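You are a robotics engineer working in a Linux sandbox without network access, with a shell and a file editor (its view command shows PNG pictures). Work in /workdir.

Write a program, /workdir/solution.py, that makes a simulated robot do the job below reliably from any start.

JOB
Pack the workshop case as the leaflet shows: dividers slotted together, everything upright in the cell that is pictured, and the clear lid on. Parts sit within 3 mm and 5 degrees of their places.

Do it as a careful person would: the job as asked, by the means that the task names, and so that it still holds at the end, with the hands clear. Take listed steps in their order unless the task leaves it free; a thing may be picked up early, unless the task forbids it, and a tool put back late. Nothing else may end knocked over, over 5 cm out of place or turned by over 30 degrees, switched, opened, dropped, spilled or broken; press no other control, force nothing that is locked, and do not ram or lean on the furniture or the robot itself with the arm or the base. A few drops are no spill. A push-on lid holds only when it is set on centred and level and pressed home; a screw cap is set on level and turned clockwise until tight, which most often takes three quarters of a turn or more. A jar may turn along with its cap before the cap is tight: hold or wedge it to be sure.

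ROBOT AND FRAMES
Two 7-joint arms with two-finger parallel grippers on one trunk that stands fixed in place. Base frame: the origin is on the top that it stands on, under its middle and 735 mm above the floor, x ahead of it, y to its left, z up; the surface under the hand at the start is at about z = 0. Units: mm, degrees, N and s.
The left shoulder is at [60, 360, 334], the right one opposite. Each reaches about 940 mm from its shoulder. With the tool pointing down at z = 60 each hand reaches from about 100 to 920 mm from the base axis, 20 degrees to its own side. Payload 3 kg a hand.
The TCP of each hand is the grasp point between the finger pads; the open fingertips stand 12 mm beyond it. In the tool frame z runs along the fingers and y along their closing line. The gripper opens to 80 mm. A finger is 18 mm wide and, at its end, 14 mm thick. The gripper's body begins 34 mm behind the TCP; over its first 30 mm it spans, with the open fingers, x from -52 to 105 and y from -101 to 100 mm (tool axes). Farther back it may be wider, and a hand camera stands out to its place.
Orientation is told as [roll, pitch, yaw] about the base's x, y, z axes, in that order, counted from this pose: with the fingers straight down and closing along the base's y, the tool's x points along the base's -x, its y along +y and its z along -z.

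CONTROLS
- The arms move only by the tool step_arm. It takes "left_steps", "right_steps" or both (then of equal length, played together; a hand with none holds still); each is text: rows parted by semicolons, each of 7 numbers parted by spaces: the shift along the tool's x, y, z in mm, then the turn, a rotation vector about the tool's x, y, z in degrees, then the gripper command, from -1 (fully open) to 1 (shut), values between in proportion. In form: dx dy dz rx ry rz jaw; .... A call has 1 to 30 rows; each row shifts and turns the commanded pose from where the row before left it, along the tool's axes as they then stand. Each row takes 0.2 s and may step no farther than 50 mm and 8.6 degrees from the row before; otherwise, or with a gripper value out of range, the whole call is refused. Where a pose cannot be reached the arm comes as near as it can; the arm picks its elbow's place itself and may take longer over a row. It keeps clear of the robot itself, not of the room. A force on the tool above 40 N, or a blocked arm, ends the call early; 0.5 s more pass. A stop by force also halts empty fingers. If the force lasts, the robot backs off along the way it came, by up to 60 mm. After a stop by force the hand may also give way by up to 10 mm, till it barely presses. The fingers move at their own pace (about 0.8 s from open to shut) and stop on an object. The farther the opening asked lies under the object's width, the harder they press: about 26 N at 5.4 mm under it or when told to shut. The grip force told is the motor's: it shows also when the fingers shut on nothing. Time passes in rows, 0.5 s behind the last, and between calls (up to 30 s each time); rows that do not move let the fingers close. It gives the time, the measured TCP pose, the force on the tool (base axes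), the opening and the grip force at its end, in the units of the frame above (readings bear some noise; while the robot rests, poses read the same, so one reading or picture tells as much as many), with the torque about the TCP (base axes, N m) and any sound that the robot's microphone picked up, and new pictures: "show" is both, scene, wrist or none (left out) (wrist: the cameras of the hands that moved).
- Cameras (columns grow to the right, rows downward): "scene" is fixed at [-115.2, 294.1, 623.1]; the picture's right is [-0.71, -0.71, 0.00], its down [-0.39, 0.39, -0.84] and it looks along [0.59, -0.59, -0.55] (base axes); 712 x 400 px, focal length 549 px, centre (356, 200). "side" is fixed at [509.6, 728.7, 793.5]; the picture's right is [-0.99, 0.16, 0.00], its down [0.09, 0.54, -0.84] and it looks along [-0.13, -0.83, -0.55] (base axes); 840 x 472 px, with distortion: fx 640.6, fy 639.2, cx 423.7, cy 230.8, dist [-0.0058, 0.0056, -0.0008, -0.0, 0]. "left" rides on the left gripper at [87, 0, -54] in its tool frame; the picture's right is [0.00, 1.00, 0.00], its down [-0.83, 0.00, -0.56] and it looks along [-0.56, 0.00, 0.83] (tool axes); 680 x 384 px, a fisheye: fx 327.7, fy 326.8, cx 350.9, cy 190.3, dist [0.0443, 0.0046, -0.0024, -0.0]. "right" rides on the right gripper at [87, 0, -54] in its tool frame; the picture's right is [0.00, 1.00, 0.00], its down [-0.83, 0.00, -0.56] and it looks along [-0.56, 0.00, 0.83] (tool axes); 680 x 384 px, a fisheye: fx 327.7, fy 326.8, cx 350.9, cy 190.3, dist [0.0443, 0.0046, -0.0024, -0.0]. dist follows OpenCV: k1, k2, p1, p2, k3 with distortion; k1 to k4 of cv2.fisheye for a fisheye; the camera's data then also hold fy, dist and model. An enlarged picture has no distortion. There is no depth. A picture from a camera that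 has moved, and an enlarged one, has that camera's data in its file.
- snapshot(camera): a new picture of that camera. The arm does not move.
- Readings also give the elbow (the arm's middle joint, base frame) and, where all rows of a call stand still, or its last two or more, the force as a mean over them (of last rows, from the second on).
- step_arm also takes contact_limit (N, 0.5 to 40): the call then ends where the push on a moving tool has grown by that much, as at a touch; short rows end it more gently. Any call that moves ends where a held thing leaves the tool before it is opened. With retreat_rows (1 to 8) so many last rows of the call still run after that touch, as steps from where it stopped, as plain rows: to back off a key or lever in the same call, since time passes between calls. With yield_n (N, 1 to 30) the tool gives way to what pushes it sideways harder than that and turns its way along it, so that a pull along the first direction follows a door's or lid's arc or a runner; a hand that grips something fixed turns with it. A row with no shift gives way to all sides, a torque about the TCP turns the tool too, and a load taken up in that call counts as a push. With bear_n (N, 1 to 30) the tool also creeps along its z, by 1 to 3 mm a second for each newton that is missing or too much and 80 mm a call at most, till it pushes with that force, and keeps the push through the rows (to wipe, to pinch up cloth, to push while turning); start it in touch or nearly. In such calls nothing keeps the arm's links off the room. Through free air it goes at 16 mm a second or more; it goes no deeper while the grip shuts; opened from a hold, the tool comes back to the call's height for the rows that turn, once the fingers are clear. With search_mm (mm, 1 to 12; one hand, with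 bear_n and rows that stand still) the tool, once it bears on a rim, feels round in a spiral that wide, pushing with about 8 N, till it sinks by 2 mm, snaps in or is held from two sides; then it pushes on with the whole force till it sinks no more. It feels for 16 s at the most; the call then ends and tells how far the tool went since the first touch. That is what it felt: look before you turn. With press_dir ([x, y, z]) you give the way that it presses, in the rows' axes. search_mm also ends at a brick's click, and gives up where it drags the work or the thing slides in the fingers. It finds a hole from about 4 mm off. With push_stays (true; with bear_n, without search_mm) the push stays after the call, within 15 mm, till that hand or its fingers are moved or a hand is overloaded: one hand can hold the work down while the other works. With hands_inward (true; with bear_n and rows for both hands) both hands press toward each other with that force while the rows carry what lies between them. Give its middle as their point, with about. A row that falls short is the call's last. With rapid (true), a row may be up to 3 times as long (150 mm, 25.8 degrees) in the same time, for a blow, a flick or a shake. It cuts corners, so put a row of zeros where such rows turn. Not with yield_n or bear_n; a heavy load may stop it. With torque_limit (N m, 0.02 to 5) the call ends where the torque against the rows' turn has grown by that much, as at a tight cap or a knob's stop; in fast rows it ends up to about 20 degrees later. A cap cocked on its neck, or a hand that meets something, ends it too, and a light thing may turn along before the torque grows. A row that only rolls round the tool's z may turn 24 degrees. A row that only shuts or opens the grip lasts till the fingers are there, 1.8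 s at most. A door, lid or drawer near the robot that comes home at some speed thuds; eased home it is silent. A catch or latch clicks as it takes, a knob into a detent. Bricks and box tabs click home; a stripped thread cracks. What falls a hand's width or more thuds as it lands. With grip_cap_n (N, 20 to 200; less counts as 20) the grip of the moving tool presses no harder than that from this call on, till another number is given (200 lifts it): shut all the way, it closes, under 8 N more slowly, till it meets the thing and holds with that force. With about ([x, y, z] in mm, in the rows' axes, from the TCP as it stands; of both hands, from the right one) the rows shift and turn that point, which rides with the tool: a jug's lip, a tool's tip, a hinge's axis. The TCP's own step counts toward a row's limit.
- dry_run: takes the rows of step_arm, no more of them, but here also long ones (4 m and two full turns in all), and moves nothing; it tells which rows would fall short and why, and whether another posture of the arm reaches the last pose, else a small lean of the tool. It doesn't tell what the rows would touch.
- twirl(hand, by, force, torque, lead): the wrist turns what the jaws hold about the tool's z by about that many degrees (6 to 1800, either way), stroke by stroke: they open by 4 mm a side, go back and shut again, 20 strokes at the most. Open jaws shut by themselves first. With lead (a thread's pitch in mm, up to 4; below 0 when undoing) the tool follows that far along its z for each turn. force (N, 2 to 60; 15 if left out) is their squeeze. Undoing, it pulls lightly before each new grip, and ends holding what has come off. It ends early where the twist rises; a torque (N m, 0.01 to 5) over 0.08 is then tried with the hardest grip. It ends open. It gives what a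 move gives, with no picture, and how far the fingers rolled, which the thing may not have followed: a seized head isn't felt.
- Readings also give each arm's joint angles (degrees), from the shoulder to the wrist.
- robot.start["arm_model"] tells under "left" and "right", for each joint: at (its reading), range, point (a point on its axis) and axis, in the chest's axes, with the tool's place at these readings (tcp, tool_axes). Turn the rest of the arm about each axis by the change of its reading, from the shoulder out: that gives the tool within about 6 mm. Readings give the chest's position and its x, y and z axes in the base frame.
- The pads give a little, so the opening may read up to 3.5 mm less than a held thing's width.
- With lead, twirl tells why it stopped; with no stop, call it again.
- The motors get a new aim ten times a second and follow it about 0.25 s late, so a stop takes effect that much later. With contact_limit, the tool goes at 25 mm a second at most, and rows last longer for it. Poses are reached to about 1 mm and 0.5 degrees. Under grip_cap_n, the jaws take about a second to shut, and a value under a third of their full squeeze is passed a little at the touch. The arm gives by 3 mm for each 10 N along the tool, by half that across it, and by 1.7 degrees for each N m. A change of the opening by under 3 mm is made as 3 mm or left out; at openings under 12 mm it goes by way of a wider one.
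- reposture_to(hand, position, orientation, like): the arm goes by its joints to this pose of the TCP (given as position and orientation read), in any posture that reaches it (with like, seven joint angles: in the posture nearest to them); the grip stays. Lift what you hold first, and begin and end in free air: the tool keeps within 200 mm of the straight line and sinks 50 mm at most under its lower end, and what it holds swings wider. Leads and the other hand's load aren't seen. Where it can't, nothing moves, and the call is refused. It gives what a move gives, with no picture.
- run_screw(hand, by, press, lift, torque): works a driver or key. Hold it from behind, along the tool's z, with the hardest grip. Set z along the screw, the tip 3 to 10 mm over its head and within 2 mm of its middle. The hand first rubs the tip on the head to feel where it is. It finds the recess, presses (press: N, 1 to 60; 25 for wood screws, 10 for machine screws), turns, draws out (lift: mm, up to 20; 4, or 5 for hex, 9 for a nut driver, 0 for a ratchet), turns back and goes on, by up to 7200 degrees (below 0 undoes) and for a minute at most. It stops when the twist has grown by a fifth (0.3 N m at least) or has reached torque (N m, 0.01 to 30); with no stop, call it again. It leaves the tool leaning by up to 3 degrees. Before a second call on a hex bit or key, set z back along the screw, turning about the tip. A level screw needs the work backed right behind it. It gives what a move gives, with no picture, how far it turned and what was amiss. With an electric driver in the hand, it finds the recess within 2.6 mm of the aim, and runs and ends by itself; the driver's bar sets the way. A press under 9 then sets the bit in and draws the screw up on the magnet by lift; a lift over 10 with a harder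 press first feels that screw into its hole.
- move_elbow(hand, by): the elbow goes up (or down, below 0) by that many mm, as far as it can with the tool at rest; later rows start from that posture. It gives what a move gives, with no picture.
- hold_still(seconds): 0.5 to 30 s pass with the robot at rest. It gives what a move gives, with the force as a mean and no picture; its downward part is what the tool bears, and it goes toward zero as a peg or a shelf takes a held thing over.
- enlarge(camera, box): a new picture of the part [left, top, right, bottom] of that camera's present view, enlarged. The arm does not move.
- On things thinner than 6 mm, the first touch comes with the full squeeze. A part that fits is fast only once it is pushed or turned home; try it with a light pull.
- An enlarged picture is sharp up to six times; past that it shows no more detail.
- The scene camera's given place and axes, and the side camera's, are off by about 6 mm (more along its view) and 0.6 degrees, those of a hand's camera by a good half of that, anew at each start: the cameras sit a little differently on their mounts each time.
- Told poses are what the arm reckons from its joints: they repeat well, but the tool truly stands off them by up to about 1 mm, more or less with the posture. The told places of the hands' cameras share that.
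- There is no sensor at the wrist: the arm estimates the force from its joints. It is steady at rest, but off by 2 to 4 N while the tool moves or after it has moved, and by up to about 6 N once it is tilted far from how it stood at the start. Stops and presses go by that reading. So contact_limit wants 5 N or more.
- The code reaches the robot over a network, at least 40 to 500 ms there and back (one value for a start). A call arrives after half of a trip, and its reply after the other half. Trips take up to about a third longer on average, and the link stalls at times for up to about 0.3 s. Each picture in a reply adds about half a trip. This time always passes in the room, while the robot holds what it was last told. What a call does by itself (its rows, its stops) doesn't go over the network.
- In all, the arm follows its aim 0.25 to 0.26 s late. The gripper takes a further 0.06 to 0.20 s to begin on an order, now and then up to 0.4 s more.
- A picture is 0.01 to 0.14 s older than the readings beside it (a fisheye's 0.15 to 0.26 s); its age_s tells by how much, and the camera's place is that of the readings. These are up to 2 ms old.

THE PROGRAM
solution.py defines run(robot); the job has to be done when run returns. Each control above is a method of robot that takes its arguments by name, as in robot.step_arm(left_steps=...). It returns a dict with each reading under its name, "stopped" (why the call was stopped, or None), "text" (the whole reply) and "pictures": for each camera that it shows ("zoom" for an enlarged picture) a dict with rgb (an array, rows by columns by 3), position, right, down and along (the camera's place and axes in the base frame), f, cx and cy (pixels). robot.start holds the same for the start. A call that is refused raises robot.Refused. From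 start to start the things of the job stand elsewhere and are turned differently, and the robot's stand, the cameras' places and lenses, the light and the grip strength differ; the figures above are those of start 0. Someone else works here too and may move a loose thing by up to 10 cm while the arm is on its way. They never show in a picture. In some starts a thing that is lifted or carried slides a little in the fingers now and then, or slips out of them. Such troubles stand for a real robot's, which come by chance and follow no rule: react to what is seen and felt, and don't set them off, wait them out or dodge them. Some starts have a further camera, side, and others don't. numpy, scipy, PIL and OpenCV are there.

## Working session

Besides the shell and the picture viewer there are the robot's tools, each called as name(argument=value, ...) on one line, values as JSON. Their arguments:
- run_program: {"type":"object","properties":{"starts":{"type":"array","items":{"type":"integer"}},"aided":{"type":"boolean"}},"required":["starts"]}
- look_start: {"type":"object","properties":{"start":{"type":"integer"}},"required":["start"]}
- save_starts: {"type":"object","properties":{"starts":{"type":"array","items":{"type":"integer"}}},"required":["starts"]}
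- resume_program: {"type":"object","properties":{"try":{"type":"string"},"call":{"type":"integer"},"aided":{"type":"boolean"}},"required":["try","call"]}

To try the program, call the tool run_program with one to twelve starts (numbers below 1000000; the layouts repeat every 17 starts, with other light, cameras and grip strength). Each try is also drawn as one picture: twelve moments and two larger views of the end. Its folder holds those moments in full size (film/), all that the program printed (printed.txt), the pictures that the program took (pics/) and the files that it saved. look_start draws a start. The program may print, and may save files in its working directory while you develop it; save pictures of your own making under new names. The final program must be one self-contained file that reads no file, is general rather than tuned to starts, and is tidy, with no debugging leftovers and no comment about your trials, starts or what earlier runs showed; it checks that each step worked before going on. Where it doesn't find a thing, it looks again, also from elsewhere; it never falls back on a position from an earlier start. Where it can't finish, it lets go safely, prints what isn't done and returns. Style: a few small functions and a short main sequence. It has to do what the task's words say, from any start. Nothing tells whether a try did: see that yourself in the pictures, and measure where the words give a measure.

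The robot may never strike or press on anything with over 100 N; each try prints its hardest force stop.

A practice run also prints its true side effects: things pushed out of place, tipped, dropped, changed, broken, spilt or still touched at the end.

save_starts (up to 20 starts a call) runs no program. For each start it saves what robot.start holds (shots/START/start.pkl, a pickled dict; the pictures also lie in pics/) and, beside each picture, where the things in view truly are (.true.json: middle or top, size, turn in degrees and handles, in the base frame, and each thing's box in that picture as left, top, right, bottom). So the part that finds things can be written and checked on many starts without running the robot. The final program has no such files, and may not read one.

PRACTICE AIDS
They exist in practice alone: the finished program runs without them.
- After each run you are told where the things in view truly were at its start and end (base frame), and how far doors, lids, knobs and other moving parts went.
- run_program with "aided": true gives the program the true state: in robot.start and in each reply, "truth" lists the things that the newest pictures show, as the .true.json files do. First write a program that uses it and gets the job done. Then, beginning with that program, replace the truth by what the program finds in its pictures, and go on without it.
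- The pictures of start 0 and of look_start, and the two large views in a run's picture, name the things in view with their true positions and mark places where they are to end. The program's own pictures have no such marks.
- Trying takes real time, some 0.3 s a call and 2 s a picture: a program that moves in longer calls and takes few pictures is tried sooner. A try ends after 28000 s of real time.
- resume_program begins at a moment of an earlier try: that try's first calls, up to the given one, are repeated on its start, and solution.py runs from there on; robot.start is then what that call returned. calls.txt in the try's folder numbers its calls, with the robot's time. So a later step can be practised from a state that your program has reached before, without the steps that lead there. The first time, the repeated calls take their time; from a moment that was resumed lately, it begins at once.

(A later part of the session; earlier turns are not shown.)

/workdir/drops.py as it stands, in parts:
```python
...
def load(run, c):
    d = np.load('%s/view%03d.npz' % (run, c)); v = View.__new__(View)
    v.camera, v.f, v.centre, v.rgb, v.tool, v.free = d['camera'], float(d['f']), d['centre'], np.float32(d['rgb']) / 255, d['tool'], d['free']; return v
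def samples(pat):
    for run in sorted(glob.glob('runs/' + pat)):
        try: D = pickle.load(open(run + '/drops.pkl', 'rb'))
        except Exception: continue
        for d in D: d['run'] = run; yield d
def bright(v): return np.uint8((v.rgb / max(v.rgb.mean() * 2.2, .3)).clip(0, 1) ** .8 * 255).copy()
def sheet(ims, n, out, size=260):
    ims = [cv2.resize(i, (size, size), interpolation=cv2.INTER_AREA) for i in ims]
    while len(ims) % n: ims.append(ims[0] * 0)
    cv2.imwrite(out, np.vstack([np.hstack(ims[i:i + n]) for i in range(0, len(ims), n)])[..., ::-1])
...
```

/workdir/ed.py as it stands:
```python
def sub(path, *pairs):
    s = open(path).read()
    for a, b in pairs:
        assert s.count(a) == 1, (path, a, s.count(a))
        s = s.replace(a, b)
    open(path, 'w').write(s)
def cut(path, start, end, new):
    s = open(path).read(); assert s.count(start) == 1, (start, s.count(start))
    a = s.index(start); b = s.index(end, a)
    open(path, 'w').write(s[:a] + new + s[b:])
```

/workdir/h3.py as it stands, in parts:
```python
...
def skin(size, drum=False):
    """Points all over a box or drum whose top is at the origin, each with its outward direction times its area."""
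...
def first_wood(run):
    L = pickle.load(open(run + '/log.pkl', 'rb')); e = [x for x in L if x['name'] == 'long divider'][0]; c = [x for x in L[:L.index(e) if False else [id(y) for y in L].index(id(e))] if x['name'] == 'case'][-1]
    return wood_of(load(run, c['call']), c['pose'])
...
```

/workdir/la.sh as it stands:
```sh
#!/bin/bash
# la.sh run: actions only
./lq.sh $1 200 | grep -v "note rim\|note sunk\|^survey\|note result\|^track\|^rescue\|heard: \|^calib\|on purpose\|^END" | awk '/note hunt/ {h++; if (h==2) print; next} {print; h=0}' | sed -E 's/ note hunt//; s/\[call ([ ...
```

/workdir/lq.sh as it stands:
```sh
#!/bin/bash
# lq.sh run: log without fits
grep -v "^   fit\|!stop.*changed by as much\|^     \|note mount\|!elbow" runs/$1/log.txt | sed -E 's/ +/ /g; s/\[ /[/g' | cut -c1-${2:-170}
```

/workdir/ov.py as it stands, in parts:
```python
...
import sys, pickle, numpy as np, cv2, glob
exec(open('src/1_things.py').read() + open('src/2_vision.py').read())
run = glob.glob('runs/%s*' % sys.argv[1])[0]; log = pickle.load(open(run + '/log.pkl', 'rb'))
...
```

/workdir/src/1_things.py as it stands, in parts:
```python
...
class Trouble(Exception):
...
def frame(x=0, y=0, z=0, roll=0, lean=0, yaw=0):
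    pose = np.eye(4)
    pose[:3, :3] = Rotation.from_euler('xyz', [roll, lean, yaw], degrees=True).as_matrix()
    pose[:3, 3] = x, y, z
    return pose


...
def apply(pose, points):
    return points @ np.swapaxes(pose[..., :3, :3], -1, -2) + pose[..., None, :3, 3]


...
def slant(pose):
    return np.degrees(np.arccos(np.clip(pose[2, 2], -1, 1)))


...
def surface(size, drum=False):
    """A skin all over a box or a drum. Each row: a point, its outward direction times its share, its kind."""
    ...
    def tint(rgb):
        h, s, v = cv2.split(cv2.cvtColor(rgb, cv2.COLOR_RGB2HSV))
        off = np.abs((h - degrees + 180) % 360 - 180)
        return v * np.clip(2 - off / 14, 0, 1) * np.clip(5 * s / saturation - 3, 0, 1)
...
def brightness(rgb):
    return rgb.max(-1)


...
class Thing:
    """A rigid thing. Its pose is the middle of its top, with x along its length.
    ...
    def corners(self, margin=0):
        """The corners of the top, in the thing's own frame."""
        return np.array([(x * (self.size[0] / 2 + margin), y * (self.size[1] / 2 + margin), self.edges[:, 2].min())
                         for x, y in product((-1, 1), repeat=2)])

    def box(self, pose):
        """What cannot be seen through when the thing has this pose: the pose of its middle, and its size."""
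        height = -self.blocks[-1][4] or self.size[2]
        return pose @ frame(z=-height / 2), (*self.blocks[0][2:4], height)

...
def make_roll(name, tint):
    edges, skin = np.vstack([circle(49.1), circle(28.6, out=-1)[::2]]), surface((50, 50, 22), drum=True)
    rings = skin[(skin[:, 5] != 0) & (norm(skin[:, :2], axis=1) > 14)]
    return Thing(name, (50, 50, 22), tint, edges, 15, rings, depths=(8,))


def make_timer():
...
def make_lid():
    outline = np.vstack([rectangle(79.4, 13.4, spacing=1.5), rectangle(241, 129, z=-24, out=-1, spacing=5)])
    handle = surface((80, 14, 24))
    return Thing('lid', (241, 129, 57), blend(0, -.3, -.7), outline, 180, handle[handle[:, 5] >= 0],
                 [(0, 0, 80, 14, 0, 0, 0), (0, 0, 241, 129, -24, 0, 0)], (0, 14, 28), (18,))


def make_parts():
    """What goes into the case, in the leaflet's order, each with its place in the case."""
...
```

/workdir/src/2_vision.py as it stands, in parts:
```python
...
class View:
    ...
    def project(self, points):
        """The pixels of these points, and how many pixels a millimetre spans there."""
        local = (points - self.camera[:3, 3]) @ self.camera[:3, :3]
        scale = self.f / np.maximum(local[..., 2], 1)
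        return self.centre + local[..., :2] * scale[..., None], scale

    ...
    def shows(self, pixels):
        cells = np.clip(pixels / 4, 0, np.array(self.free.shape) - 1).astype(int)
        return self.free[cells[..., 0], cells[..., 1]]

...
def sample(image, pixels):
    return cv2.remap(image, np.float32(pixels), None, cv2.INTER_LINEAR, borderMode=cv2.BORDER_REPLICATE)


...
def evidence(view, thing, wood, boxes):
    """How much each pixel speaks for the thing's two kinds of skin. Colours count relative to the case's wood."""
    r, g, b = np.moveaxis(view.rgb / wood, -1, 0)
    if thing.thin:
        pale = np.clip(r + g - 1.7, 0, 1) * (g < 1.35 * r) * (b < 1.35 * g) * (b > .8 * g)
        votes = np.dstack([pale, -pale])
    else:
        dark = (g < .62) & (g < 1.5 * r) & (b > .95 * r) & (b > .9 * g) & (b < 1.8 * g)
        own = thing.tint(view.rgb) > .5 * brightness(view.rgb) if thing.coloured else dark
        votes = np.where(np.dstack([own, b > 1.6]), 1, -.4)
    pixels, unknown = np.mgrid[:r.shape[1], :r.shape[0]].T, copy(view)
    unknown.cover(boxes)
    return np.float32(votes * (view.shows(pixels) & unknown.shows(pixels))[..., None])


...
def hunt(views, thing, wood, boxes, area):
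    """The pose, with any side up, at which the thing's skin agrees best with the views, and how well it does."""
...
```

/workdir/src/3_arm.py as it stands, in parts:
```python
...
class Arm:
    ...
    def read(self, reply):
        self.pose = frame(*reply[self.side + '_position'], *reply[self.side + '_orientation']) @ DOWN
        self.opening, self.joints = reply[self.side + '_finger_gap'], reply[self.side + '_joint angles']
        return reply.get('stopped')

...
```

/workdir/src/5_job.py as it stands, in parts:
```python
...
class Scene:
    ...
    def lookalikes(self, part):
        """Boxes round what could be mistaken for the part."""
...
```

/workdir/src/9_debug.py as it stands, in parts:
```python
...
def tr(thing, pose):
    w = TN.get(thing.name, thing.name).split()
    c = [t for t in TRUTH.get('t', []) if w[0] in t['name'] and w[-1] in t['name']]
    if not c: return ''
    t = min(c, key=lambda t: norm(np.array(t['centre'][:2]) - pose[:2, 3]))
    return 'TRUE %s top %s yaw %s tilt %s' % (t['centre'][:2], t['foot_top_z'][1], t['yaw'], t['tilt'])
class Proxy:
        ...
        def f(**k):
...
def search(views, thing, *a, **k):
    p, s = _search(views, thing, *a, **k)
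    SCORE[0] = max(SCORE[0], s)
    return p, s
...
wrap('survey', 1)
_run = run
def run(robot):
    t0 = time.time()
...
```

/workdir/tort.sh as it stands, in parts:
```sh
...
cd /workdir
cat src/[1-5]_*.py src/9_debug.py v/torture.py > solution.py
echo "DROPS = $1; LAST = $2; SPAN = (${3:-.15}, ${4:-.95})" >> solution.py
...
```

```bash
cd /workdir && for s in 2 5; do ./la.sh 035_start$s 125 | sed -n '/^DROP pink/,$p' | grep -v "^put_in\|^PACKED\|note left" | sed -E 's/ (True|False) TRUE/ T/; s/\.0([],])/\1/g; s/ gap [0-9.]+//; s/ off \[[^]]*\]//' | awk '/^pick/ {printf "%s | ", $0; next} /^set_down|^nudge|^DROP/ {printf "%s %s | ", $1, $2; next} {print}' | cut -c1-215; echo; done
```

```text
DROP pink |  pink cube [351.8 -380.8 74.0 5.2 39.2 -176.1] 1.8 T [366, -382] top 91.0 yaw -89.0 tilt 40
pick @231 pink cube right yaw 1 lean 44 | set_down @238 |  pink cube [378.1 -198.1 54. 0. 0. 90.9] 1.5 T [377, -198] top 54.0 yaw -180.0 tilt 0
pick @265 pink cube right yaw 1 lean 16 | pick @307 yellow cube right yaw 91 lean 32 | DROP yellow |  yellow cube [311.8 -403.3 89.8 0. 0. -160.4] 1.8 T [312, -403] top 88.0 yaw -160.0 tilt 0
pick @355 yellow cube right yaw 20 lean 16 | set_down @362 |  yellow cube [459.3 -535.5 56.7 0. 0. 92.7] 1.6 T [460, -534] top 54.0 yaw -89.0 tilt 0
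pick @389 yellow cube right yaw 3 lean 16 | pick @416 green cube right yaw 1 lean 24 | DROP green |  green cube [316.4 -394.5 60.1 6.1 8.7 92.8] 1.3 T [315, -397] top 60.0 yaw -89.0 tilt 0
pick @464 green cube right yaw -88 lean 36 | set_down @471 |  green cube [241.2 -533.2 54. 0. 0. 176.9] 1.7 T [241, -531] top 54.0 yaw -3.0 tilt 0
pick @498 green cube right yaw -3 lean 20 | make_way @525 blue cube
pick @525 blue cube right yaw -89 lean 0 | set_down @534 | pick @540 blue cube right yaw 91 lean 36 twist 7 | DROP blue |  blue cube [396.9 -536.1 77.3 0. 0. -92.9] 1.7 T [395, -537] top 76.0 yaw 177.0 tilt 0
pick @588 blue cube right yaw 87 lean 16 | set_down @595 |  blue cube [459.5 -537.4 54. 0. 0. 92.6] 1.6 T [460, -536] top 54.0 yaw -179.0 tilt 0
pick @622 blue cube right yaw 3 lean 20 | pick @649 pin tub right yaw 60 lean 32 | DROP pin |  pin tub [377.5 -602.3 53. 0. 0. -15.8] 1.0 T [377, -601] top 53.0 yaw -104.0 tilt 0
pick @697 pin tub right yaw 44 lean 28 | pick @724 timer right yaw 1 lean 28 | DROP timer |  timer [303.1 -460.2 53.6 3.9 -42.9 -173.6 ] 0.7 T [310, -548] top 48.0 yaw -89.0 tilt 0
nudge @774 |  timer [297.4 -447.9 52.6 42.2 0.0 83.3] 0.6 T [310, -548] top 48.0 yaw -89.0 tilt 0
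nudge @800 |  timer [294.3 -432.3 55.1 -6.9 39.4 4.9] 0.6 T [310, -548] top 48.0 yaw -89.0 tilt 0
nudge @826 |  timer [293.8 -432.3 55.3 40.9 5.9 98.5] 0.6 T [310, -548] top 48.0 yaw -89.0 tilt 0
nudge @852 |  timer [293.4 -435.2 54.5 4.5 -41.2 -177.5] 0.6 T [310, -548] top 48.0 yaw -89.0 tilt 0
nudge @878 |  timer [293.6 -434.2 53.5 1.9 -40.8 -173] 0.6 T [310, -548] top 48.0 yaw -89.0 tilt 0
nudge @905 |  timer [309.6 -548.2 48. 0. 0. 1.5] 0.9 T [310, -548] top 48.0 yaw -89.0 tilt 0
make_way @931 timer
pick @931 timer right yaw 2 lean 16 |  TROUBLE call 934 the timer has been moved
pick @945 timer right yaw 1 lean 28 |  red roll [395.2 -537.6 30. 0. 0. 113.1] 0.6 T [395, -538] top 30.0 yaw -90.0 tilt 0
pick @993 red roll right yaw 8 lean 32 | DROP red |  red roll [242.6 -415.6 43.8 -20.9 6.5 -63.1] 0.4 T [240, -416] top 74.0 yaw -54.0 tilt 129
nudge @1041 |  TROUBLE call 1041 the red roll lies where the hands do not get at it
 red roll [242.8 -416.3 43.5 8.0 -20.3 145.3] 0.4 T [240, -416] top 74.0 yaw -54.0 tilt 129
nudge @1073 |  TROUBLE call 1073 the red roll lies where the hands do not get at it
 red roll [242.6 -415.8 44.2 -22.3 8.4 -63. ] 0.4 T [240, -416] top 74.0 yaw -54.0 tilt 129
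nudge @1105 |  red roll [240.6 -417.2 43.1 -4.2 -20.4 -156.5] 0.4 T [239, -418] top 74.0 yaw -56.0 tilt 128
nudge @1131 |  TROUBLE call 1131 the red roll lies where the hands do not get at it
 red roll [241.7 -417.2 43.9 -9.6 -24.2 -150.1] 0.4 T [239, -418] top 74.0 yaw -56.0 tilt 128
nudge @1163 |  red roll [233.7 -425.9 42.6 23.9 8.4 64.7 ] 0.4 T [231, -425] top 75.0 yaw -63.0 tilt 124
nudge @1189 |  TROUBLE call 1189 the red roll lies where the hands do not get at it
GAVE UP red roll

DROP pink |  pink cube [480.6 -548.8 56.7 0. 0. 2.9] 1.5 T [482, -550] top 54.0 yaw -89.0 tilt 0
pick @207 pink cube right yaw 3 lean 16 | pick @234 yellow cube right yaw 91 lean 36 | DROP yellow |  yellow cube [366. -563.9 56.9 -68.4 87.7 129.4] 1.6 T [388, -558] top 80.0 yaw -72.0 tilt 90
pick @282 yellow cube right yaw 18 lean 48 | set_down @289 |  yellow cube [330.8 -620.9 54. 0. 0. -88.4] 1.6 T [331, -620] top 54.0 yaw 1.0 tilt 180
pick @318 yellow cube right yaw 92 lean 44 | pick @345 green cube right yaw 1 lean 20 | DROP green |  green cube [308.7 -416.1 88.2 0. 0. 92.2] 1.7 T [307, -420] top 88.0 yaw -89.0 tilt 0
pick @393 green cube right yaw -88 lean 32 | set_down @400 |  green cube [249.3 -539.4 54. 0. 0. -179.2] 1.7 T [250, -540] top 54.0 yaw 1.0 tilt 0
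pick @427 green cube right yaw 1 lean 16 |  TROUBLE call 430 the green cube is not where it was looked for
pick @441 green cube right yaw 1 lean 28 | make_way @468 blue cube
pick @468 blue cube right yaw -89 lean 0 | set_down @477 | pick @483 blue cube right yaw 91 lean 24 twist 7 | DROP blue |  blue cube [334.1 -473.9 89.7 0. 0. -154.7] 1.8 T [334, -475] top 88.0 yaw 116.0 tilt 0
pick @531 blue cube right yaw 25 lean 20 | set_down @538 |  blue cube [245. -537.1 54. 0. 0. 91.3] 1.7 T [247, -539] top 54.0 yaw 1.0 tilt 0
make_way @565 blue cube
pick @565 timer right yaw 1 lean 16 | set_down @574 | pick @580 blue cube right yaw -89 lean 20 | pick @607 pin tub right yaw 60 lean 36 | DROP pin |  pin tub [383.7 -602.1 53. 0. 0. -175.7] 1.0 T [383, -603] top 53
pick @655 pin tub right yaw 79 lean 28 | pick @682 timer right yaw 1 lean 28 | DROP timer |  timer [309.6 -562.1 9.1 -179.7 -0.1 -80.9] 1.2 T [310, -564] top 48.0 yaw 100.0 tilt 180
nudge @730 |  timer [295.0 -583.2 8.0 -179.9 -0.0 8.2] 1.2 T [296, -584] top 48.0 yaw 98.0 tilt 180
nudge @756 |  timer [238.1 -410.7 43.6 89.9 -50.7 -89.7] 0.6 T [276, -593] top 48.0 yaw 107.0 tilt 180
nudge @782 |  timer [273.0 -592.9 9.2 -179.1 2.7 -162.1] 1.2 T [276, -593] top 48.0 yaw 107.0 tilt 180
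nudge @808 |  timer [248.5 -598.3 8.1 179.9 -0.0 -161] 1.2 T [249, -599] top 48.0 yaw 108.0 tilt 180
nudge @836 |  timer [238. -410.2 43.0 -89.8 -39.2 90. ] 0.6 T [253, -618] top 48.0 yaw 106.0 tilt 180
nudge @862 |  timer [238.0 -411.4 42.1 -88.0 55.1 91.7] 0.6 T [253, -618] top 48.0 yaw 106.0 tilt 180
nudge @888 |  timer [238.4 -418.2 39. -91.3 -19.0 89.8] 0.5 T [253, -618] top 48.0 yaw 106.0 tilt 180
pick @914 timer right yaw -0 lean 24 |  TROUBLE call 920 the fingers did not close on the timer
 timer [250.3 -621.2 12.4 -174.4 -2.0 -162.7 ] 1.1 T [253, -618] top 48.0 yaw 106.0 tilt 180
nudge @954 |  timer [240.7 -612.0 8.8 179.2 -1.4 109.7] 1.2 T [245, -612] top 48.0 yaw 109.0 tilt 180
nudge @980 |  timer [229.6 -645.7 40.4 -100.4 -32.1 106.9] 1.3 T [251, -632] top 48.0 yaw 108.0 tilt 180
nudge @1006 |  timer [229.9 -645.3 38.5 -123.3 55.9 68.8] 1.3 T [251, -632] top 48.0 yaw 108.0 tilt 180
nudge @1032 |  timer [229.3 -646.5 37.0 -116.0 -26.0 111.7] 1.3 T [251, -632] top 48.0 yaw 108.0 tilt 180
nudge @1058 |  timer [230.9 -644.1 38.2 -113.5 -30.1 109.4] 1.2 T [251, -632] top 48.0 yaw 108.0 tilt 180
nudge @1084 |  timer [251.1 -655.7 28.1 126.3 -4.0 12.9] 1.2 T [251, -632] top 48.0 yaw 108.0 tilt 180
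nudge @1110 |  timer [230.3 -644.9 40.1 -107.8 -33.4 105.7] 1.3 T [251, -632] top 48.0 yaw 108.0 tilt 180
nudge @1136 |  timer [230.3 -643.6 39.0 111.0 32.8 -71.1] 1.3 T [251, -632] top 48.0 yaw 108.0 tilt 180
nudge @1162 |  timer [230.8 -646.8 38.1 110.6 26.0 -70.6] 1.3 T [251, -632] top 48.0 yaw 108.0 tilt 180
nudge @1188 |  timer [227.2 -645.5 39.7 107.9 -61.8 -103.5] 1.3 T [251, -632] top 48.0 yaw 108.0 tilt 180
nudge @1216 |  timer [230.0 -646.1 38.8 122.2 -56.7 -110] 1.3 T [251, -632] top 48.0 yaw 108.0 tilt 180
nudge @1242 |  timer [231.1 -646.6 40.8 -99.5 -32.6 110.7] 1.3 T [251, -632] top 48.0 yaw 108.0 tilt 180
nudge @1268 |  timer [230.2 -646.8 41.1 99.9 29.9 -70.9] 1.3 T [251, -632] top 48.0 yaw 108.0 tilt 180
nudge @1294 |  timer [229.8 -646.7 38.8 108.1 27.5 -69.8] 1.2 T [251, -632] top 48.0 yaw 108.0 tilt 180
nudge @1320 |  timer [230.2 -645.4 38.5 -122.9 55.3 68.9] 1.3 T [251, -632] top 48.0 yaw 108.0 tilt 180
nudge @1346 |  timer [230.0 -645.9 38.8 120.2 -52.3 -107.5] 1.3 T [251, -632] top 48.0 yaw 108.0 tilt 180
nudge @1372 |  timer [231.0 -646.3 40.2 -100.6 -30.1 108.7] 1.2 T [251, -632] top 48.0 yaw 108.0 tilt 180
nudge @1398 |  timer [229.7 -645.9 41.1 101.9 34.8 -77.5] 1.3 T [251, -632] top 48.0 yaw 108.0 tilt 180
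pick @1424 timer right yaw -85 lean 52 |  TROUBLE call 1430 the fingers did not close on the timer
 timer [247.7 -642.4 40.7 -102.4 -34.0 100.4] 1.3 T [270, -630] top 48.0 yaw 100.0 tilt 180
pick @1466 timer right yaw -87 lean 52 |  !stop call 1471 stopped in row 1 (right hand): the force on the tool passed its limit at 40 N (the readings are from after t
 TROUBLE call 1472 the fingers did not close on the timer
 timer [288.0 -655.1 27.1 179.3 -54.8 -80.6 ] 1.3 T [289, -633] top 48.0 yaw 91.0 tilt 180
nudge @1508 |  timer [304.6 -646.5 35.4 -140.1 -53.6 -54.5] 1.3 T [289, -633] top 48.0 yaw 91.0 tilt 180
pick @1534 timer right yaw -99 lean 44 |  TROUBLE call 1538 something is in the way of the timer
GAVE UP timer
```

```bash
cd /workdir && cat > h9.py <<'E'
"""evidence maps: h9.py run index call..."""
from drops import *
from h3 import first_wood
import os
def views_before(run, call, n):
    cs = sorted(int(f[-7:-4]) if f[-8] == 'w' else int(f[-8:-4]) for f in glob.glob(run + '/view*.npz'))
    return [c for c in cs if c <= call][-n:]
if __name__ == '__main__':
    ims = []
    for spec in sys.argv[1:]:
        r, i, call, which = spec.split(':'); run = 'runs/' + r; part = make_parts()[int(i)]; wood = first_wood(run)
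        cs = views_before(run, int(call), 7)
        for c in [cs[int(k)] for k in which]:
            v = load(run, c); e = evidence(v, part, wood, [])
            ims += [bright(v), np.uint8(np.dstack([e[..., 0] > .5, e[..., 1] > .5, e[..., 1] > .5]) * 255)]
    sheet(ims, 4, 'v/a.png', 300)
E
python3 h9.py 035_start2:9:774:0134 035_start5:9:782:14 035_start2:10:1041:3456
```

```text
(no output)
```

View /workdir/v/a.png

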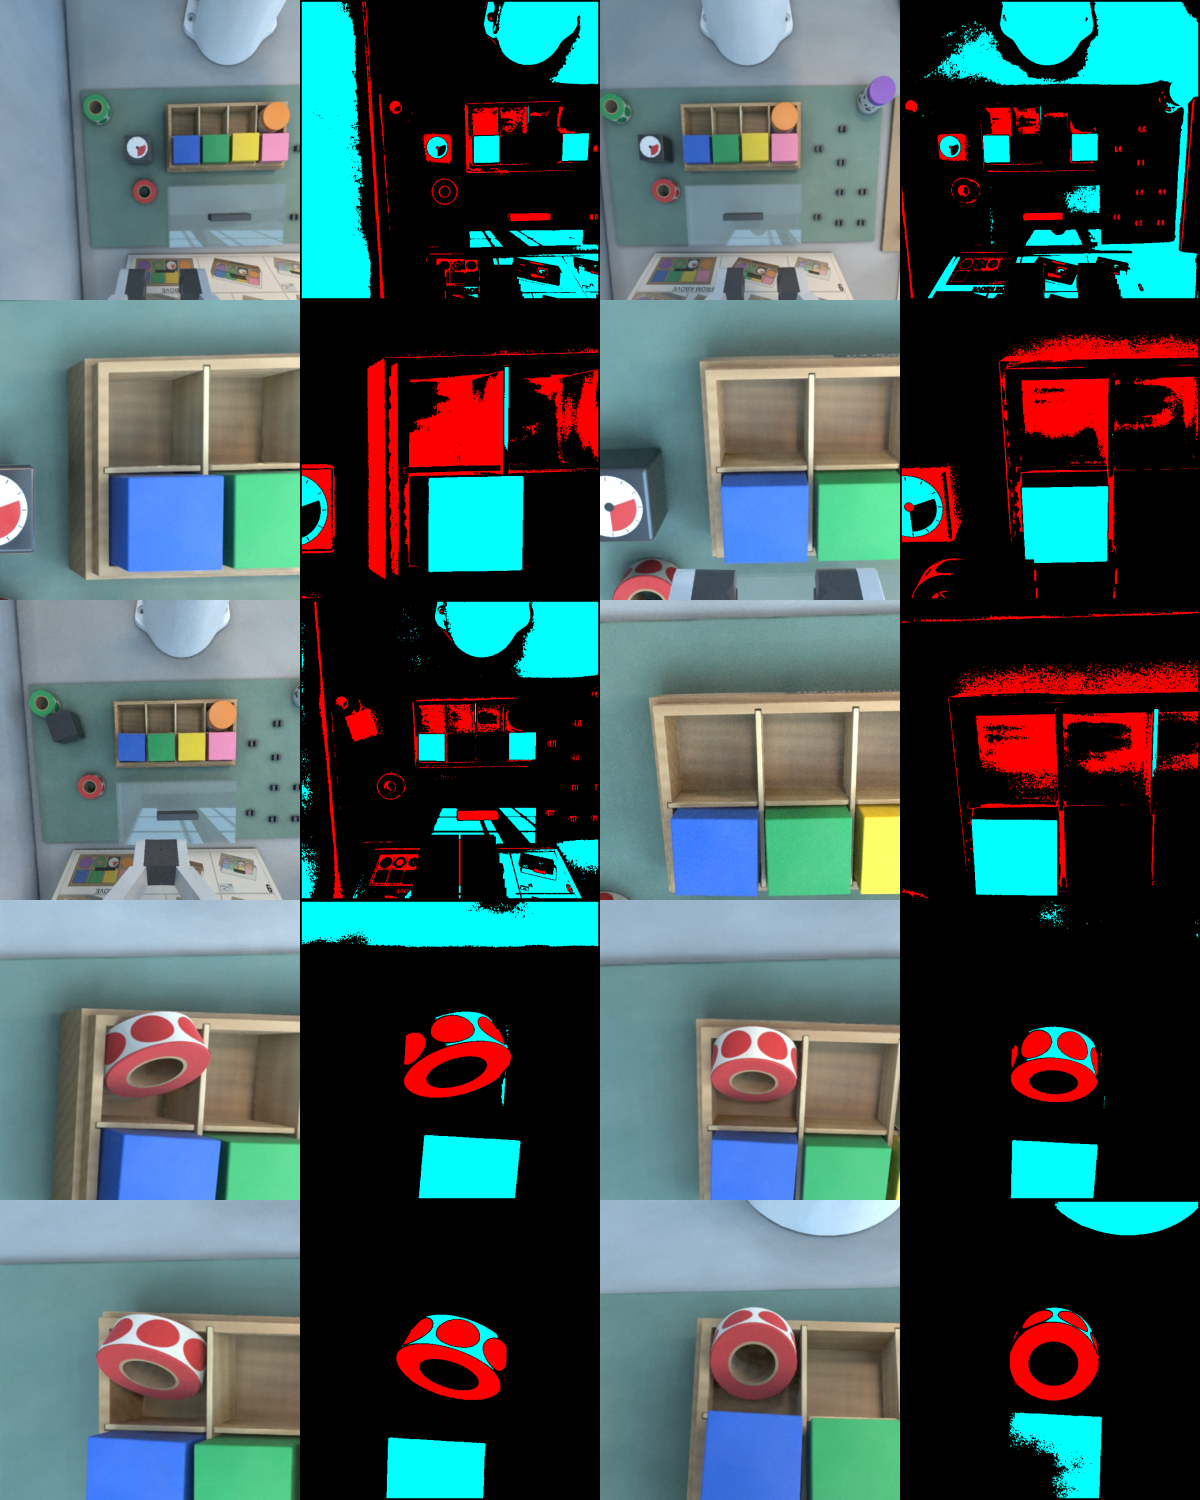

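```bash
cd /workdir && cat h3.py | head -30; cat > h10.py <<'E'
"""colours of the timer's body and of other dark things, relative to the wood"""
from drops import *
from h3 import first_wood
import matplotlib
E
python3 -c "import matplotlib" 2>&1 | tail -1; ls runs | tr '\n' ' '
```

```text
from drops import *
def skin(size, drum=False):
    """Points all over a box or drum whose top is at the origin, each with its outward direction times its area."""
    faces = []
    for axis, side in product(range(3), (-1, 1)):
        counts = np.clip(np.array(size) // 5, 1, 16)
        ticks = [(np.arange(n) + .5) / n - .5 for n in counts]
        ticks[axis] = side / 2
        spots = np.stack(np.meshgrid(*ticks), -1).reshape(-1, 3)
        normals = np.tile(np.eye(3)[axis] * side * np.prod(size) / size[axis] / len(spots), (len(spots), 1))
        if drum and axis < 2:
            angle = np.pi / 2 * (axis + (1 - side) + spots[:, 1 - axis])
            spots[:, :2] = np.c_[np.cos(angle), np.sin(angle)] / 2
            normals[:, :2] = spots[:, :2] * norm(normals[0]) * np.pi / 2
        faces.append(np.c_[(spots - (0, 0, .5)) * size, normals][norm(spots[:, :2], axis=1) < (.51 if drum else 1)])
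    return np.vstack(faces)
def skin_of(part):
    n = part.name
    if 'cube' in n: s = skin(part.size); return np.c_[s, np.ones(len(s))]
    if 'tub' in n: s = skin((50, 50, 9), True); s = s[s[:, 5] >= 0]; return np.c_[s, np.ones(len(s))]
    if 'roll' in n: s = skin(part.size, True); s = s[s[:, 5] != 0]; s = s[norm(s[:, :2], axis=1) > 14]; return np.c_[s, np.ones(len(s))]
    if n == 'timer': s = skin(part.size); return np.c_[s, np.where((s[:, 5] > 0) & (norm(s[:, :2], axis=1) < 20), -2, 1)]
    if n == 'lid': s = skin((80, 14, 24)); s = s[s[:, 5] >= 0]; return np.c_[s, np.ones(len(s))]
    L = part.size[0]; long = L > 200; out = []
    face = rectangle(L, 28, spacing=L / 24)
    face = np.vstack([face[np.abs(face[:, 3]) < .5]] + [line((e * L / 2, -13, 0), (e * L / 2, 13, 0), (e, 0, 0), 8) for e in (-1, 1)]
                     + [line((x + e * 1.7, 2 * (1 if long else -1), 0), (x + e * 1.7, 13 * (1 if long else -1), 0), (-e, 0, 0), 3) for x in ((-56, 0, 56) if long else (0,)) for e in (-1, 1)])
    for edges, pose in ((rectangle(L, 3, spacing=L / 24), frame()), (face, frame(0, 1.5, -14, roll=-90) @ frame(yaw=180)), (face, frame(0, -1.5, -14, roll=90))):
        for sign in (1, -1):
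            p = apply(pose, edges[:, :3] - sign * 1.3 * edges[:, 3:])
ModuleNotFoundError: No module named 'matplotlib'
002_start1 003_start0 004_start0 005_start0 006_start1 007_start1 008_start0 009_start0 010_start6 011_start0 011_start1 011_start10 011_start11 011_start2 011_start3 011_start4 011_start5 011_start6 011_start7 011_start8 011_start9 012_start6 013_start6 014_start6 015_start6 016_start6 016_start7 017_start6 017_start7 018_start7 019_start1 019_start4 019_start8 020_start1 021_start1 022_start1 022_start10 022_start11 022_start12 022_start13 022_start2 022_start3 022_start4 022_start5 022_start9 023_start1 024_start1 025_start0 025_start1 025_start4 025_start5 026_start1 027_start1 027_start11 027_start14 027_start15 027_start16 027_start6 027_start7 027_start8 028_start1 028_start11 028_start28 028_start7 029_start12 029_start14 029_start2 029_start6 029_start9 030_start10 030_start13 030_start16 030_start3 031_start102 031_start105 031_start109 032_start0 032_start2 032_start6 032_start7 033_start1 033_start3 033_start4 033_start8 033_start9 034_start9 035_start10 035_start2 035_start5 
```

```bash
cd /workdir && grep -n -A12 "def first_wood" h3.py; cat > h10.py <<'E'
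"""colours of the timer's body and of other dark things, relative to the wood"""
from drops import *
from h3 import first_wood
T = make_timer(); Ld = make_lid(); rows = []
def cols(v, pose, skin):
    p = apply(pose, skin[:, :3]); n = skin[:, 3:6] @ pose[:3, :3].T
    t = v.camera[:3, 3] - p; f = np.sum(n * t, 1) / norm(n, axis=1) / norm(t, axis=1)
    px = v.project(p)[0]; ok = (f > .3) & v.shows(px)
    return sample(v.rgb, px[None])[0][ok]
for run in sorted(glob.glob('runs/02[78]*') + glob.glob('runs/03[025]*')):
    try: L = pickle.load(open(run + '/log.pkl', 'rb')); wood = first_wood(run)
    except Exception as e: continue
    out = {}
    inner = T.skin[(T.skin[:, 6] == 0) & (np.sort(np.abs(T.skin[:, :3] + (0, 0, 20)) / (25, 25, 20), axis=1)[:, 1] < .85) & (norm(T.skin[:, :3], axis=1) > 23)]
    ts = [x for x in L if x['name'] == 'timer' and x['support'] > .5 and x['pose'][2, 3] < 56]
    out['timer'] = np.vstack([cols(load(run, x['call']), x['pose'], inner) for x in ts[:6]]) / wood
    ls = [x for x in L if x['name'] == 'lid' and x['support'] > .4]
    sk = surface((70, 8, 1)); out['lid'] = np.vstack([cols(load(run, x['call']), x['pose'], sk[sk[:, 5] > 0]) for x in ls[:4]]) / wood
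    cs = [x for x in L if x['name'] == 'case' and x['support'] > .6][:14]
    sk = surface((221, 109, 1)); sk = sk[sk[:, 5] > 0]
    c = np.vstack([cols(load(run, x['call']), x['pose'], sk) for x in cs]) / wood; out['cells'] = c[c[:, 1] < .7]
    s = run[5:].ljust(12)
    for k, c in out.items():
        if len(c): s += ' | %s g %s b/r %s g/r %s' % (k, *[np.percentile(x, (5, 95)).round(2).tolist() for x in (c[:, 1].astype(float), (c[:, 2] / c[:, 0]).astype(float), (c[:, 1] / c[:, 0]).astype(float))])
    print(s.replace(', ', '-').replace('[', '').replace(']', ''))
E
python3 h10.py
```

```text
36:def first_wood(run):
37-    L = pickle.load(open(run + '/log.pkl', 'rb')); e = [x for x in L if x['name'] == 'long divider'][0]; c = [x for x in L[:L.index(e) if False else [id(y) for y in L].index(id(e))] if x['name'] == 'case'][-1]
38-    return wood_of(load(run, c['call']), c['pose'])
39-def mask_of(part, view, wood):
40-    r, g, b = np.moveaxis(view.rgb / wood, -1, 0)
41-    if part.thin:
42-        k = int(36 * view.f / (view.camera[2, 3] - 30))
43-        ground = cv2.morphologyEx(r + g, cv2.MORPH_OPEN, np.ones((k, k)))
44-        return (r + g > 1.17 * ground) & (g < 1.35 * r) & (b < 1.35 * g) & (b > .8 * g) & (g > .8)
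45-    if part.name in ('timer', 'lid'):
46-        return (g < .62) & (b > .95 * r) & (g < 1.5 * r) & (b > .9 * g) & (b < 1.8 * g)
47-    return part.tint(view.rgb) > .5 * brightness(view.rgb)
48-def turned(poses, shift, turn):
027_start1   | timer g 0.3-0.56 b/r 1.8-2.42 g/r 1.25-1.53 | lid g 0.41-0.6 b/r 1.54-2.16 g/r 1.13-1.41 | cells g 0.3-0.68 b/r 0.6-1.03 g/r 0.78-1.02
027_start11  | timer g 0.36-0.46 b/r 1.85-2.29 g/r 1.26-1.45 | lid g 0.44-0.56 b/r 1.97-2.12 g/r 1.34-1.41 | cells g 0.28-0.68 b/r 0.68-1.05 g/r 0.84-1.04
027_start14  | timer g 0.19-0.76 b/r 2.14-2.65 g/r 1.35-1.62 | lid g 0.2-0.5 b/r 1.56-2.13 g/r 1.17-1.41 | cells g 0.29-0.68 b/r 0.6-1.04 g/r 0.79-1.04
027_start15  | timer g 0.2-0.8 b/r 1.99-2.48 g/r 1.19-1.55 | lid g 0.21-0.51 b/r 1.87-2.21 g/r 1.29-1.42 | cells g 0.27-0.68 b/r 0.6-1.03 g/r 0.81-1.02
027_start16  | timer g 0.26-0.94 b/r 1.99-2.55 g/r 1.31-1.59 | lid g 0.14-0.48 b/r 1.86-2.25 g/r 1.3-1.43 | cells g 0.29-0.68 b/r 0.66-1.11 g/r 0.83-1.08
027_start6   | timer g 0.2-0.82 b/r 2.21-2.69 g/r 1.41-1.66 | lid g 0.21-0.7 b/r 1.72-2.76 g/r 1.23-1.6 | cells g 0.26-0.68 b/r 0.64-1.13 g/r 0.81-1.08
027_start7   | timer g 0.35-0.46 b/r 1.94-2.41 g/r 1.3-1.5 | lid g 0.43-0.67 b/r 1.92-2.17 g/r 1.31-1.42 | cells g 0.29-0.68 b/r 0.59-1.02 g/r 0.78-1.02
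027_start8   | timer g 0.23-0.83 b/r 1.98-2.5 g/r 1.3-1.56 | lid g 0.34-0.53 b/r 1.57-2.03 g/r 1.22-1.36 | cells g 0.3-0.68 b/r 0.6-0.98 g/r 0.82-1.02
028_start1   | timer g 0.39-0.39 b/r 2.12-2.23 g/r 1.41-1.41 | lid g 0.37-0.45 b/r 1.55-2.16 g/r 1.14-1.41 | cells g 0.33-0.69 b/r 0.69-1.06 g/r 0.82-1.04
028_start11  | timer g 0.37-0.38 b/r 2.07-2.19 g/r 1.35-1.42 | lid g 0.48-0.53 b/r 1.9-2.01 g/r 1.3-1.35 | cells g 0.33-0.68 b/r 0.7-1.04 g/r 0.85-1.03
028_start28  | timer g 0.36-0.4 b/r 2.13-2.54 g/r 1.39-1.57 | lid g 0.3-0.54 b/r 1.36-2.01 g/r 1.13-1.37 | cells g 0.31-0.68 b/r 0.59-1.03 g/r 0.8-1.03
028_start7   | timer g 0.34-0.35 b/r 2.24-2.47 g/r 1.43-1.55 | lid g 0.29-0.52 b/r 1.55-1.87 g/r 1.15-1.31 | cells g 0.32-0.68 b/r 0.66-1.02 g/r 0.81-1.03
030_start10  | timer g 0.23-0.85 b/r 2.05-2.48 g/r 1.28-1.57 | lid g 0.38-0.6 b/r 1.71-2.04 g/r 1.25-1.37 | cells g 0.27-0.68 b/r 0.57-1.02 g/r 0.79-1.03
030_start13  | timer g 0.37-0.39 b/r 2.3-2.53 g/r 1.46-1.55 | lid g 0.45-0.53 b/r 1.92-2.1 g/r 1.31-1.39 | cells g 0.25-0.68 b/r 0.57-1.07 g/r 0.79-1.05
030_start16  | timer g 0.36-0.37 b/r 2.02-2.22 g/r 1.35-1.42 | lid g 0.46-0.5 b/r 2.02-2.06 g/r 1.34-1.38 | cells g 0.26-0.68 b/r 0.67-1.13 g/r 0.84-1.09
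030_start3   | timer g 0.21-0.53 b/r 2.18-2.58 g/r 1.39-1.56 | lid g 0.33-0.6 b/r 1.68-2.21 g/r 1.23-1.43 | cells g 0.24-0.68 b/r 0.61-1.09 g/r 0.81-1.06
032_start0   | timer g 0.34-0.44 b/r 1.83-2.33 g/r 1.29-1.49 | lid g 0.42-0.57 b/r 1.92-2.08 g/r 1.3-1.39 | cells g 0.29-0.68 b/r 0.6-1.03 g/r 0.79-1.03
032_start2   | timer g 0.35-0.43 b/r 1.75-2.22 g/r 1.21-1.42 | lid g 0.47-0.6 b/r 1.8-1.95 g/r 1.23-1.31 | cells g 0.32-0.68 b/r 0.71-0.98 g/r 0.83-0.99
032_start6   | timer g 0.27-0.41 b/r 1.97-2.36 g/r 1.29-1.49 | lid g 0.47-0.6 b/r 1.76-1.91 g/r 1.25-1.33 | cells g 0.31-0.68 b/r 0.6-1.06 g/r 0.79-1.04
032_start7   | timer g 0.35-0.44 b/r 1.99-2.36 g/r 1.31-1.49 | lid g 0.47-0.59 b/r 1.91-2.07 g/r 1.31-1.38 | cells g 0.32-0.68 b/r 0.59-1.02 g/r 0.78-1.02
035_start10  | timer g 0.31-0.42 b/r 1.81-2.42 g/r 1.24-1.48 | lid g 0.46-0.55 b/r 1.84-1.99 g/r 1.28-1.36 | cells g 0.26-0.68 b/r 0.58-1.03 g/r 0.8-1.03
035_start2   | timer g 0.34-0.47 b/r 1.81-2.26 g/r 1.23-1.42 | lid g 0.47-0.62 b/r 1.8-1.95 g/r 1.24-1.32 | cells g 0.28-0.68 b/r 0.67-1.01 g/r 0.81-1.0
035_start5   | timer g 0.39-0.49 b/r 1.74-2.24 g/r 1.21-1.44 | lid g 0.43-0.56 b/r 1.99-2.2 g/r 1.31-1.43 | cells g 0.29-0.68 b/r 0.63-1.03 g/r 0.81-1.02
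```

```bash
cd /workdir && python3 - <<'E'
from ed import *
sub('src/2_vision.py',
("""        dark = (g < .62) & (g < 1.5 * r) & (b > .95 * r) & (b > .9 * g) & (b < 1.8 * g)
        own = thing.tint(view.rgb) > .5 * brightness(view.rgb) if thing.coloured else dark
        votes = np.where(np.dstack([own, b > 1.6]), 1, -.4)
""", """        grey = (b > 1.3 * r) & (b < 2 * g) & (g * g < 1.1 * r * b)
        own = thing.tint(view.rgb) > .5 * brightness(view.rgb) if thing.coloured else grey & (g < .7)
        votes = np.where(np.dstack([own, grey & (g > 1)]), 1, -.4)
"""))
sub('src/9_debug.py', ("_run = run\n", """HUNTS = []; _hf = Scene.hunt_for
def hunt_for(s, part, views):
    HUNTS.append(dict(index=s.parts.index(part), calls=[v.call for v in views], boxes=s.lookalikes(part), wood=s.wood, area=s.area, truth=TRUTH.get('t'),
                      poses=[p.pose for p in s.parts], case=s.case.pose, leaflet=s.leaflet.pose, blocks=s.room.blocks, packed=[s.parts.index(p) for p in s.packed]))
    try: _hf(s, part, views); HUNTS[-1]['pose'] = part.pose
    finally: pickle.dump(HUNTS, open('hunts.pkl', 'wb'))
Scene.hunt_for = hunt_for
_run = run
"""))
E
cat > h11.py <<'E'
"""hunts on 030 and 035: h11.py name-part [wide]"""
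from drops import *
from h3 import first_wood
from h9 import views_before
import re
P = make_parts(); names = [p.name for p in P]
def cases(word):
    for d in samples('030*'):
        if word in d['name'] and d['truth']['centre'][2] < 200:
            yield d['run'], d['name'], d['wide'], d['near'], d['truth']['centre'][:2], d['truth']['foot_top_z'][1], d['truth']['tilt']
    for run in sorted(glob.glob('runs/03[5-9]*') + glob.glob('runs/04*')):
        last = None; seen = set()
        try: lines = open(run + '/log.txt').read().split('\n')
        except Exception: continue
        for i, l in enumerate(lines):
            m = re.match(r'track_down \[call (\d+) t \d+\] (.*)', l)
            if m and word in m[2]:
                hs = [x for x in lines[i + 1:i + 12] if 'note hunt' in x][:2]
                if len(hs) < 2: continue
                t = re.search(r'TRUE \[(.*), (.*)\] top (.*) yaw (.*) tilt (.*)', hs[1])
                if not t: continue
                key = (m[2], float(t[1]) // 25, float(t[2]) // 25, float(t[5]) // 10)
                if key in seen: continue
                seen.add(key)
                cs = [c for c in views_before(run, int(m[1]) + 30, 999) if c > int(m[1])][:7]
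                yield run, m[2], cs[:3], cs[3:], [float(t[1]), float(t[2])], float(t[3]), float(t[5])
if __name__ == '__main__':
    for run, name, wide, near, c, top, tilt in cases(sys.argv[1]):
        part = P[names.index(name)]; wood = first_wood(run); L = pickle.load(open(run + '/log.pkl', 'rb'))
        k = [x['name'] for x in L].index('long divider'); poses = [x['pose'] for x in L[k:k + 14]]
        area = np.vstack([apply(q, p.corners()) for p, q in zip(P, poses)])[:, :2]
        boxes = [(frame(poses[-1][0, 3] + 78, -370) @ frame(-12, lean=20) @ frame(z=150), (4, 900, 300))]
        if name == 'timer': b = P[-1].box(poses[-1]); boxes.append((b[0], np.add(b[1], 4)))
        s = '%s %s true %s top %s tilt %s' % (run[5:], name, c, top, tilt)
        for cs in (wide, near):
            pose, score = hunt([load(run, x) for x in cs], part, wood, boxes, area)
            m = part.box(pose)[0][:3, 3]
            s += ' | d %s z %.0f slant %.0f sc %.2f' % ((m[:2] - c).round().astype(int), apply(pose, surface(part.box(pose)[1], part.round)[:, :3])[:, 2].max(), slant(pose), score)
        print(s, flush=True)
E
(OMP_NUM_THREADS=1 python3 h11.py timer > v/a.txt 2>&1 & OMP_NUM_THREADS=1 python3 h11.py roll > v/b.txt 2>&1;  OMP_NUM_THREADS=1 python3 h11.py lid >> v/b.txt 2>&1; wait); cat v/a.txt v/b.txt
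```

```text
030_start10 timer true [268.0, -454.0] top 86.0 tilt 90 | d [-5  0] z 77 slant 87 sc 1.19 | d [0 0] z 81 slant 95 sc 1.16
030_start3 timer true [272.0, -410.0] top 97.0 tilt 46 | d [0 0] z 93 slant 46 sc 1.25 | d [0 0] z 95 slant 47 sc 0.87
035_start10 timer true [279.0, -341.0] top 78.0 tilt 42.0 | d [0 1] z 77 slant 40 sc 1.01 | d [0 1] z 76 slant 42 sc 1.01
035_start10 timer true [263.0, -320.0] top 78.0 tilt 43.0 | d [0 2] z 77 slant 45 sc 0.83 | d [0 1] z 77 slant 44 sc 1.01
035_start10 timer true [275.0, -310.0] top 78.0 tilt 43.0 | d [1 1] z 77 slant 45 sc 0.92 | d [1 0] z 77 slant 43 sc 1.00
035_start10 timer true [288.0, -297.0] top 78.0 tilt 44.0 | d [1 1] z 77 slant 45 sc 0.87 | d [ 1 -1] z 77 slant 41 sc 0.93
035_start10 timer true [302.0, -305.0] top 78.0 tilt 42.0 | d [-1  2] z 77 slant 44 sc 0.97 | d [1 0] z 77 slant 40 sc 0.95
035_start10 timer true [297.0, -299.0] top 76.0 tilt 57.0 | d [0 1] z 74 slant 56 sc 0.81 | d [1 0] z 75 slant 56 sc 0.91
035_start10 timer true [298.0, -300.0] top 76.0 tilt 61.0 | d [0 2] z 83 slant 67 sc 0.79 | d [1 0] z 75 slant 60 sc 0.90
035_start10 timer true [279.0, -309.0] top 64.0 tilt 90.0 | d [-6  5] z 69 slant 83 sc 0.45 | d [ 176 -254] z 93 slant 0 sc 0.01
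035_start2 timer true [310.0, -548.0] top 48.0 tilt 0.0 | d [-1  0] z 51 slant 4 sc 0.71 | d [ 0 -6] z 58 slant 14 sc 0.46
035_start5 timer true [310.0, -564.0] top 48.0 tilt 180.0 | d [-2  1] z 53 slant 176 sc 0.85 | d [0 2] z 50 slant 178 sc 1.18
035_start5 timer true [296.0, -584.0] top 48.0 tilt 180.0 | d [-1  0] z 52 slant 176 sc 0.81 | d [0 1] z 49 slant 178 sc 1.19
035_start5 timer true [249.0, -599.0] top 48.0 tilt 180.0 | d [-1  0] z 62 slant 87 sc 0.75 | d [0 1] z 48 slant 180 sc 1.14
035_start5 timer true [253.0, -618.0] top 48.0 tilt 180.0 | d [ 5 -3] z 84 slant 81 sc 0.77 | d [-65  90] z 149 slant 38 sc 0.03
035_start5 timer true [245.0, -612.0] top 48.0 tilt 180.0 | d [-1 -2] z 69 slant 77 sc 0.74 | d [-3  0] z 54 slant 175 sc 1.12
035_start5 timer true [251.0, -632.0] top 48.0 tilt 180.0 | d [  0 -13] z 76 slant 86 sc 0.89 | d [  0 -12] z 79 slant 99 sc 1.32
035_start5 timer true [289.0, -633.0] top 48.0 tilt 180.0 | d [  1 -12] z 76 slant 91 sc 1.01 | d [ -1 -11] z 81 slant 101 sc 1.40
030_start10 red roll true [314.0, -442.0] top 82.0 tilt 0 | d [-2  1] z 85 slant 9 sc 0.52 | d [0 1] z 82 slant 1 sc 0.58
030_start10 green roll true [263.0, -573.0] top 30.0 tilt 180 | d [ 69 177] z 66 slant 12 sc 0.66 | d [0 1] z 30 slant 0 sc 0.61
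030_start3 green roll true [291.0, -567.0] top 30.0 tilt 180 | d [ 31 162] z 56 slant 16 sc 0.67 | d [0 0] z 30 slant 0 sc 0.61
035_start2 red roll true [395.0, -538.0] top 30.0 tilt 0.0 | d [0 0] z 31 slant 1 sc 0.60 | d [0 0] z 30 slant 0 sc 0.63
035_start2 red roll true [240.0, -416.0] top 74.0 tilt 129.0 | d [1 0] z 63 slant 46 sc 0.57 | d [-1  0] z 53 slant 22 sc 0.45
030_start10 lid true [369.0, -372.0] top 130.0 tilt 36 | d [10  0] z 94 slant 42 sc 1.00 | d [10  0] z 94 slant 39 sc 0.92
```

```bash
cd /workdir && python3 - <<'E'
from ed import *
sub('src/2_vision.py',
("""        own = thing.tint(view.rgb) > .5 * brightness(view.rgb) if thing.coloured else grey & (g < .7)
        votes = np.where(np.dstack([own, grey & (g > 1)]), 1, -.4)
""", """        own = thing.tint(view.rgb) > .5 * brightness(view.rgb)
        votes = np.where(np.dstack([own, ~own] if thing.coloured else [grey & (g < .7), grey & (g > 1)]), 1, -.4)
"""))
sub('src/1_things.py',
("""    rings = skin[(skin[:, 5] != 0) & (norm(skin[:, :2], axis=1) > 14)]
    return Thing(name, (50, 50, 22), tint, edges, 15, rings, depths=(8,))""",
"""    skin[:, 6] = norm(skin[:, :2], axis=1) < 14
    skin[:, 3:5] *= .5
    return Thing(name, (50, 50, 22), tint, edges, 15, skin, depths=(8,))"""))
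E
OMP_NUM_THREADS=1 python3 h11.py roll
```

```text
030_start10 red roll true [314.0, -442.0] top 82.0 tilt 0 | d [-2  1] z 84 slant 6 sc 0.77 | d [0 1] z 82 slant 1 sc 0.87
030_start10 green roll true [263.0, -573.0] top 30.0 tilt 180 | d [ 68 176] z 72 slant 30 sc 0.58 | d [0 1] z 31 slant 1 sc 0.90
030_start3 green roll true [291.0, -567.0] top 30.0 tilt 180 | d [ 37 166] z 67 slant 9 sc 0.62 | d [0 0] z 31 slant 1 sc 0.91
035_start2 red roll true [395.0, -538.0] top 30.0 tilt 0.0 | d [0 0] z 30 slant 0 sc 0.89 | d [0 0] z 31 slant 1 sc 0.92
035_start2 red roll true [240.0, -416.0] top 74.0 tilt 129.0 | d [1 0] z 64 slant 44 sc 0.85 | d [0 0] z 65 slant 48 sc 0.67
```

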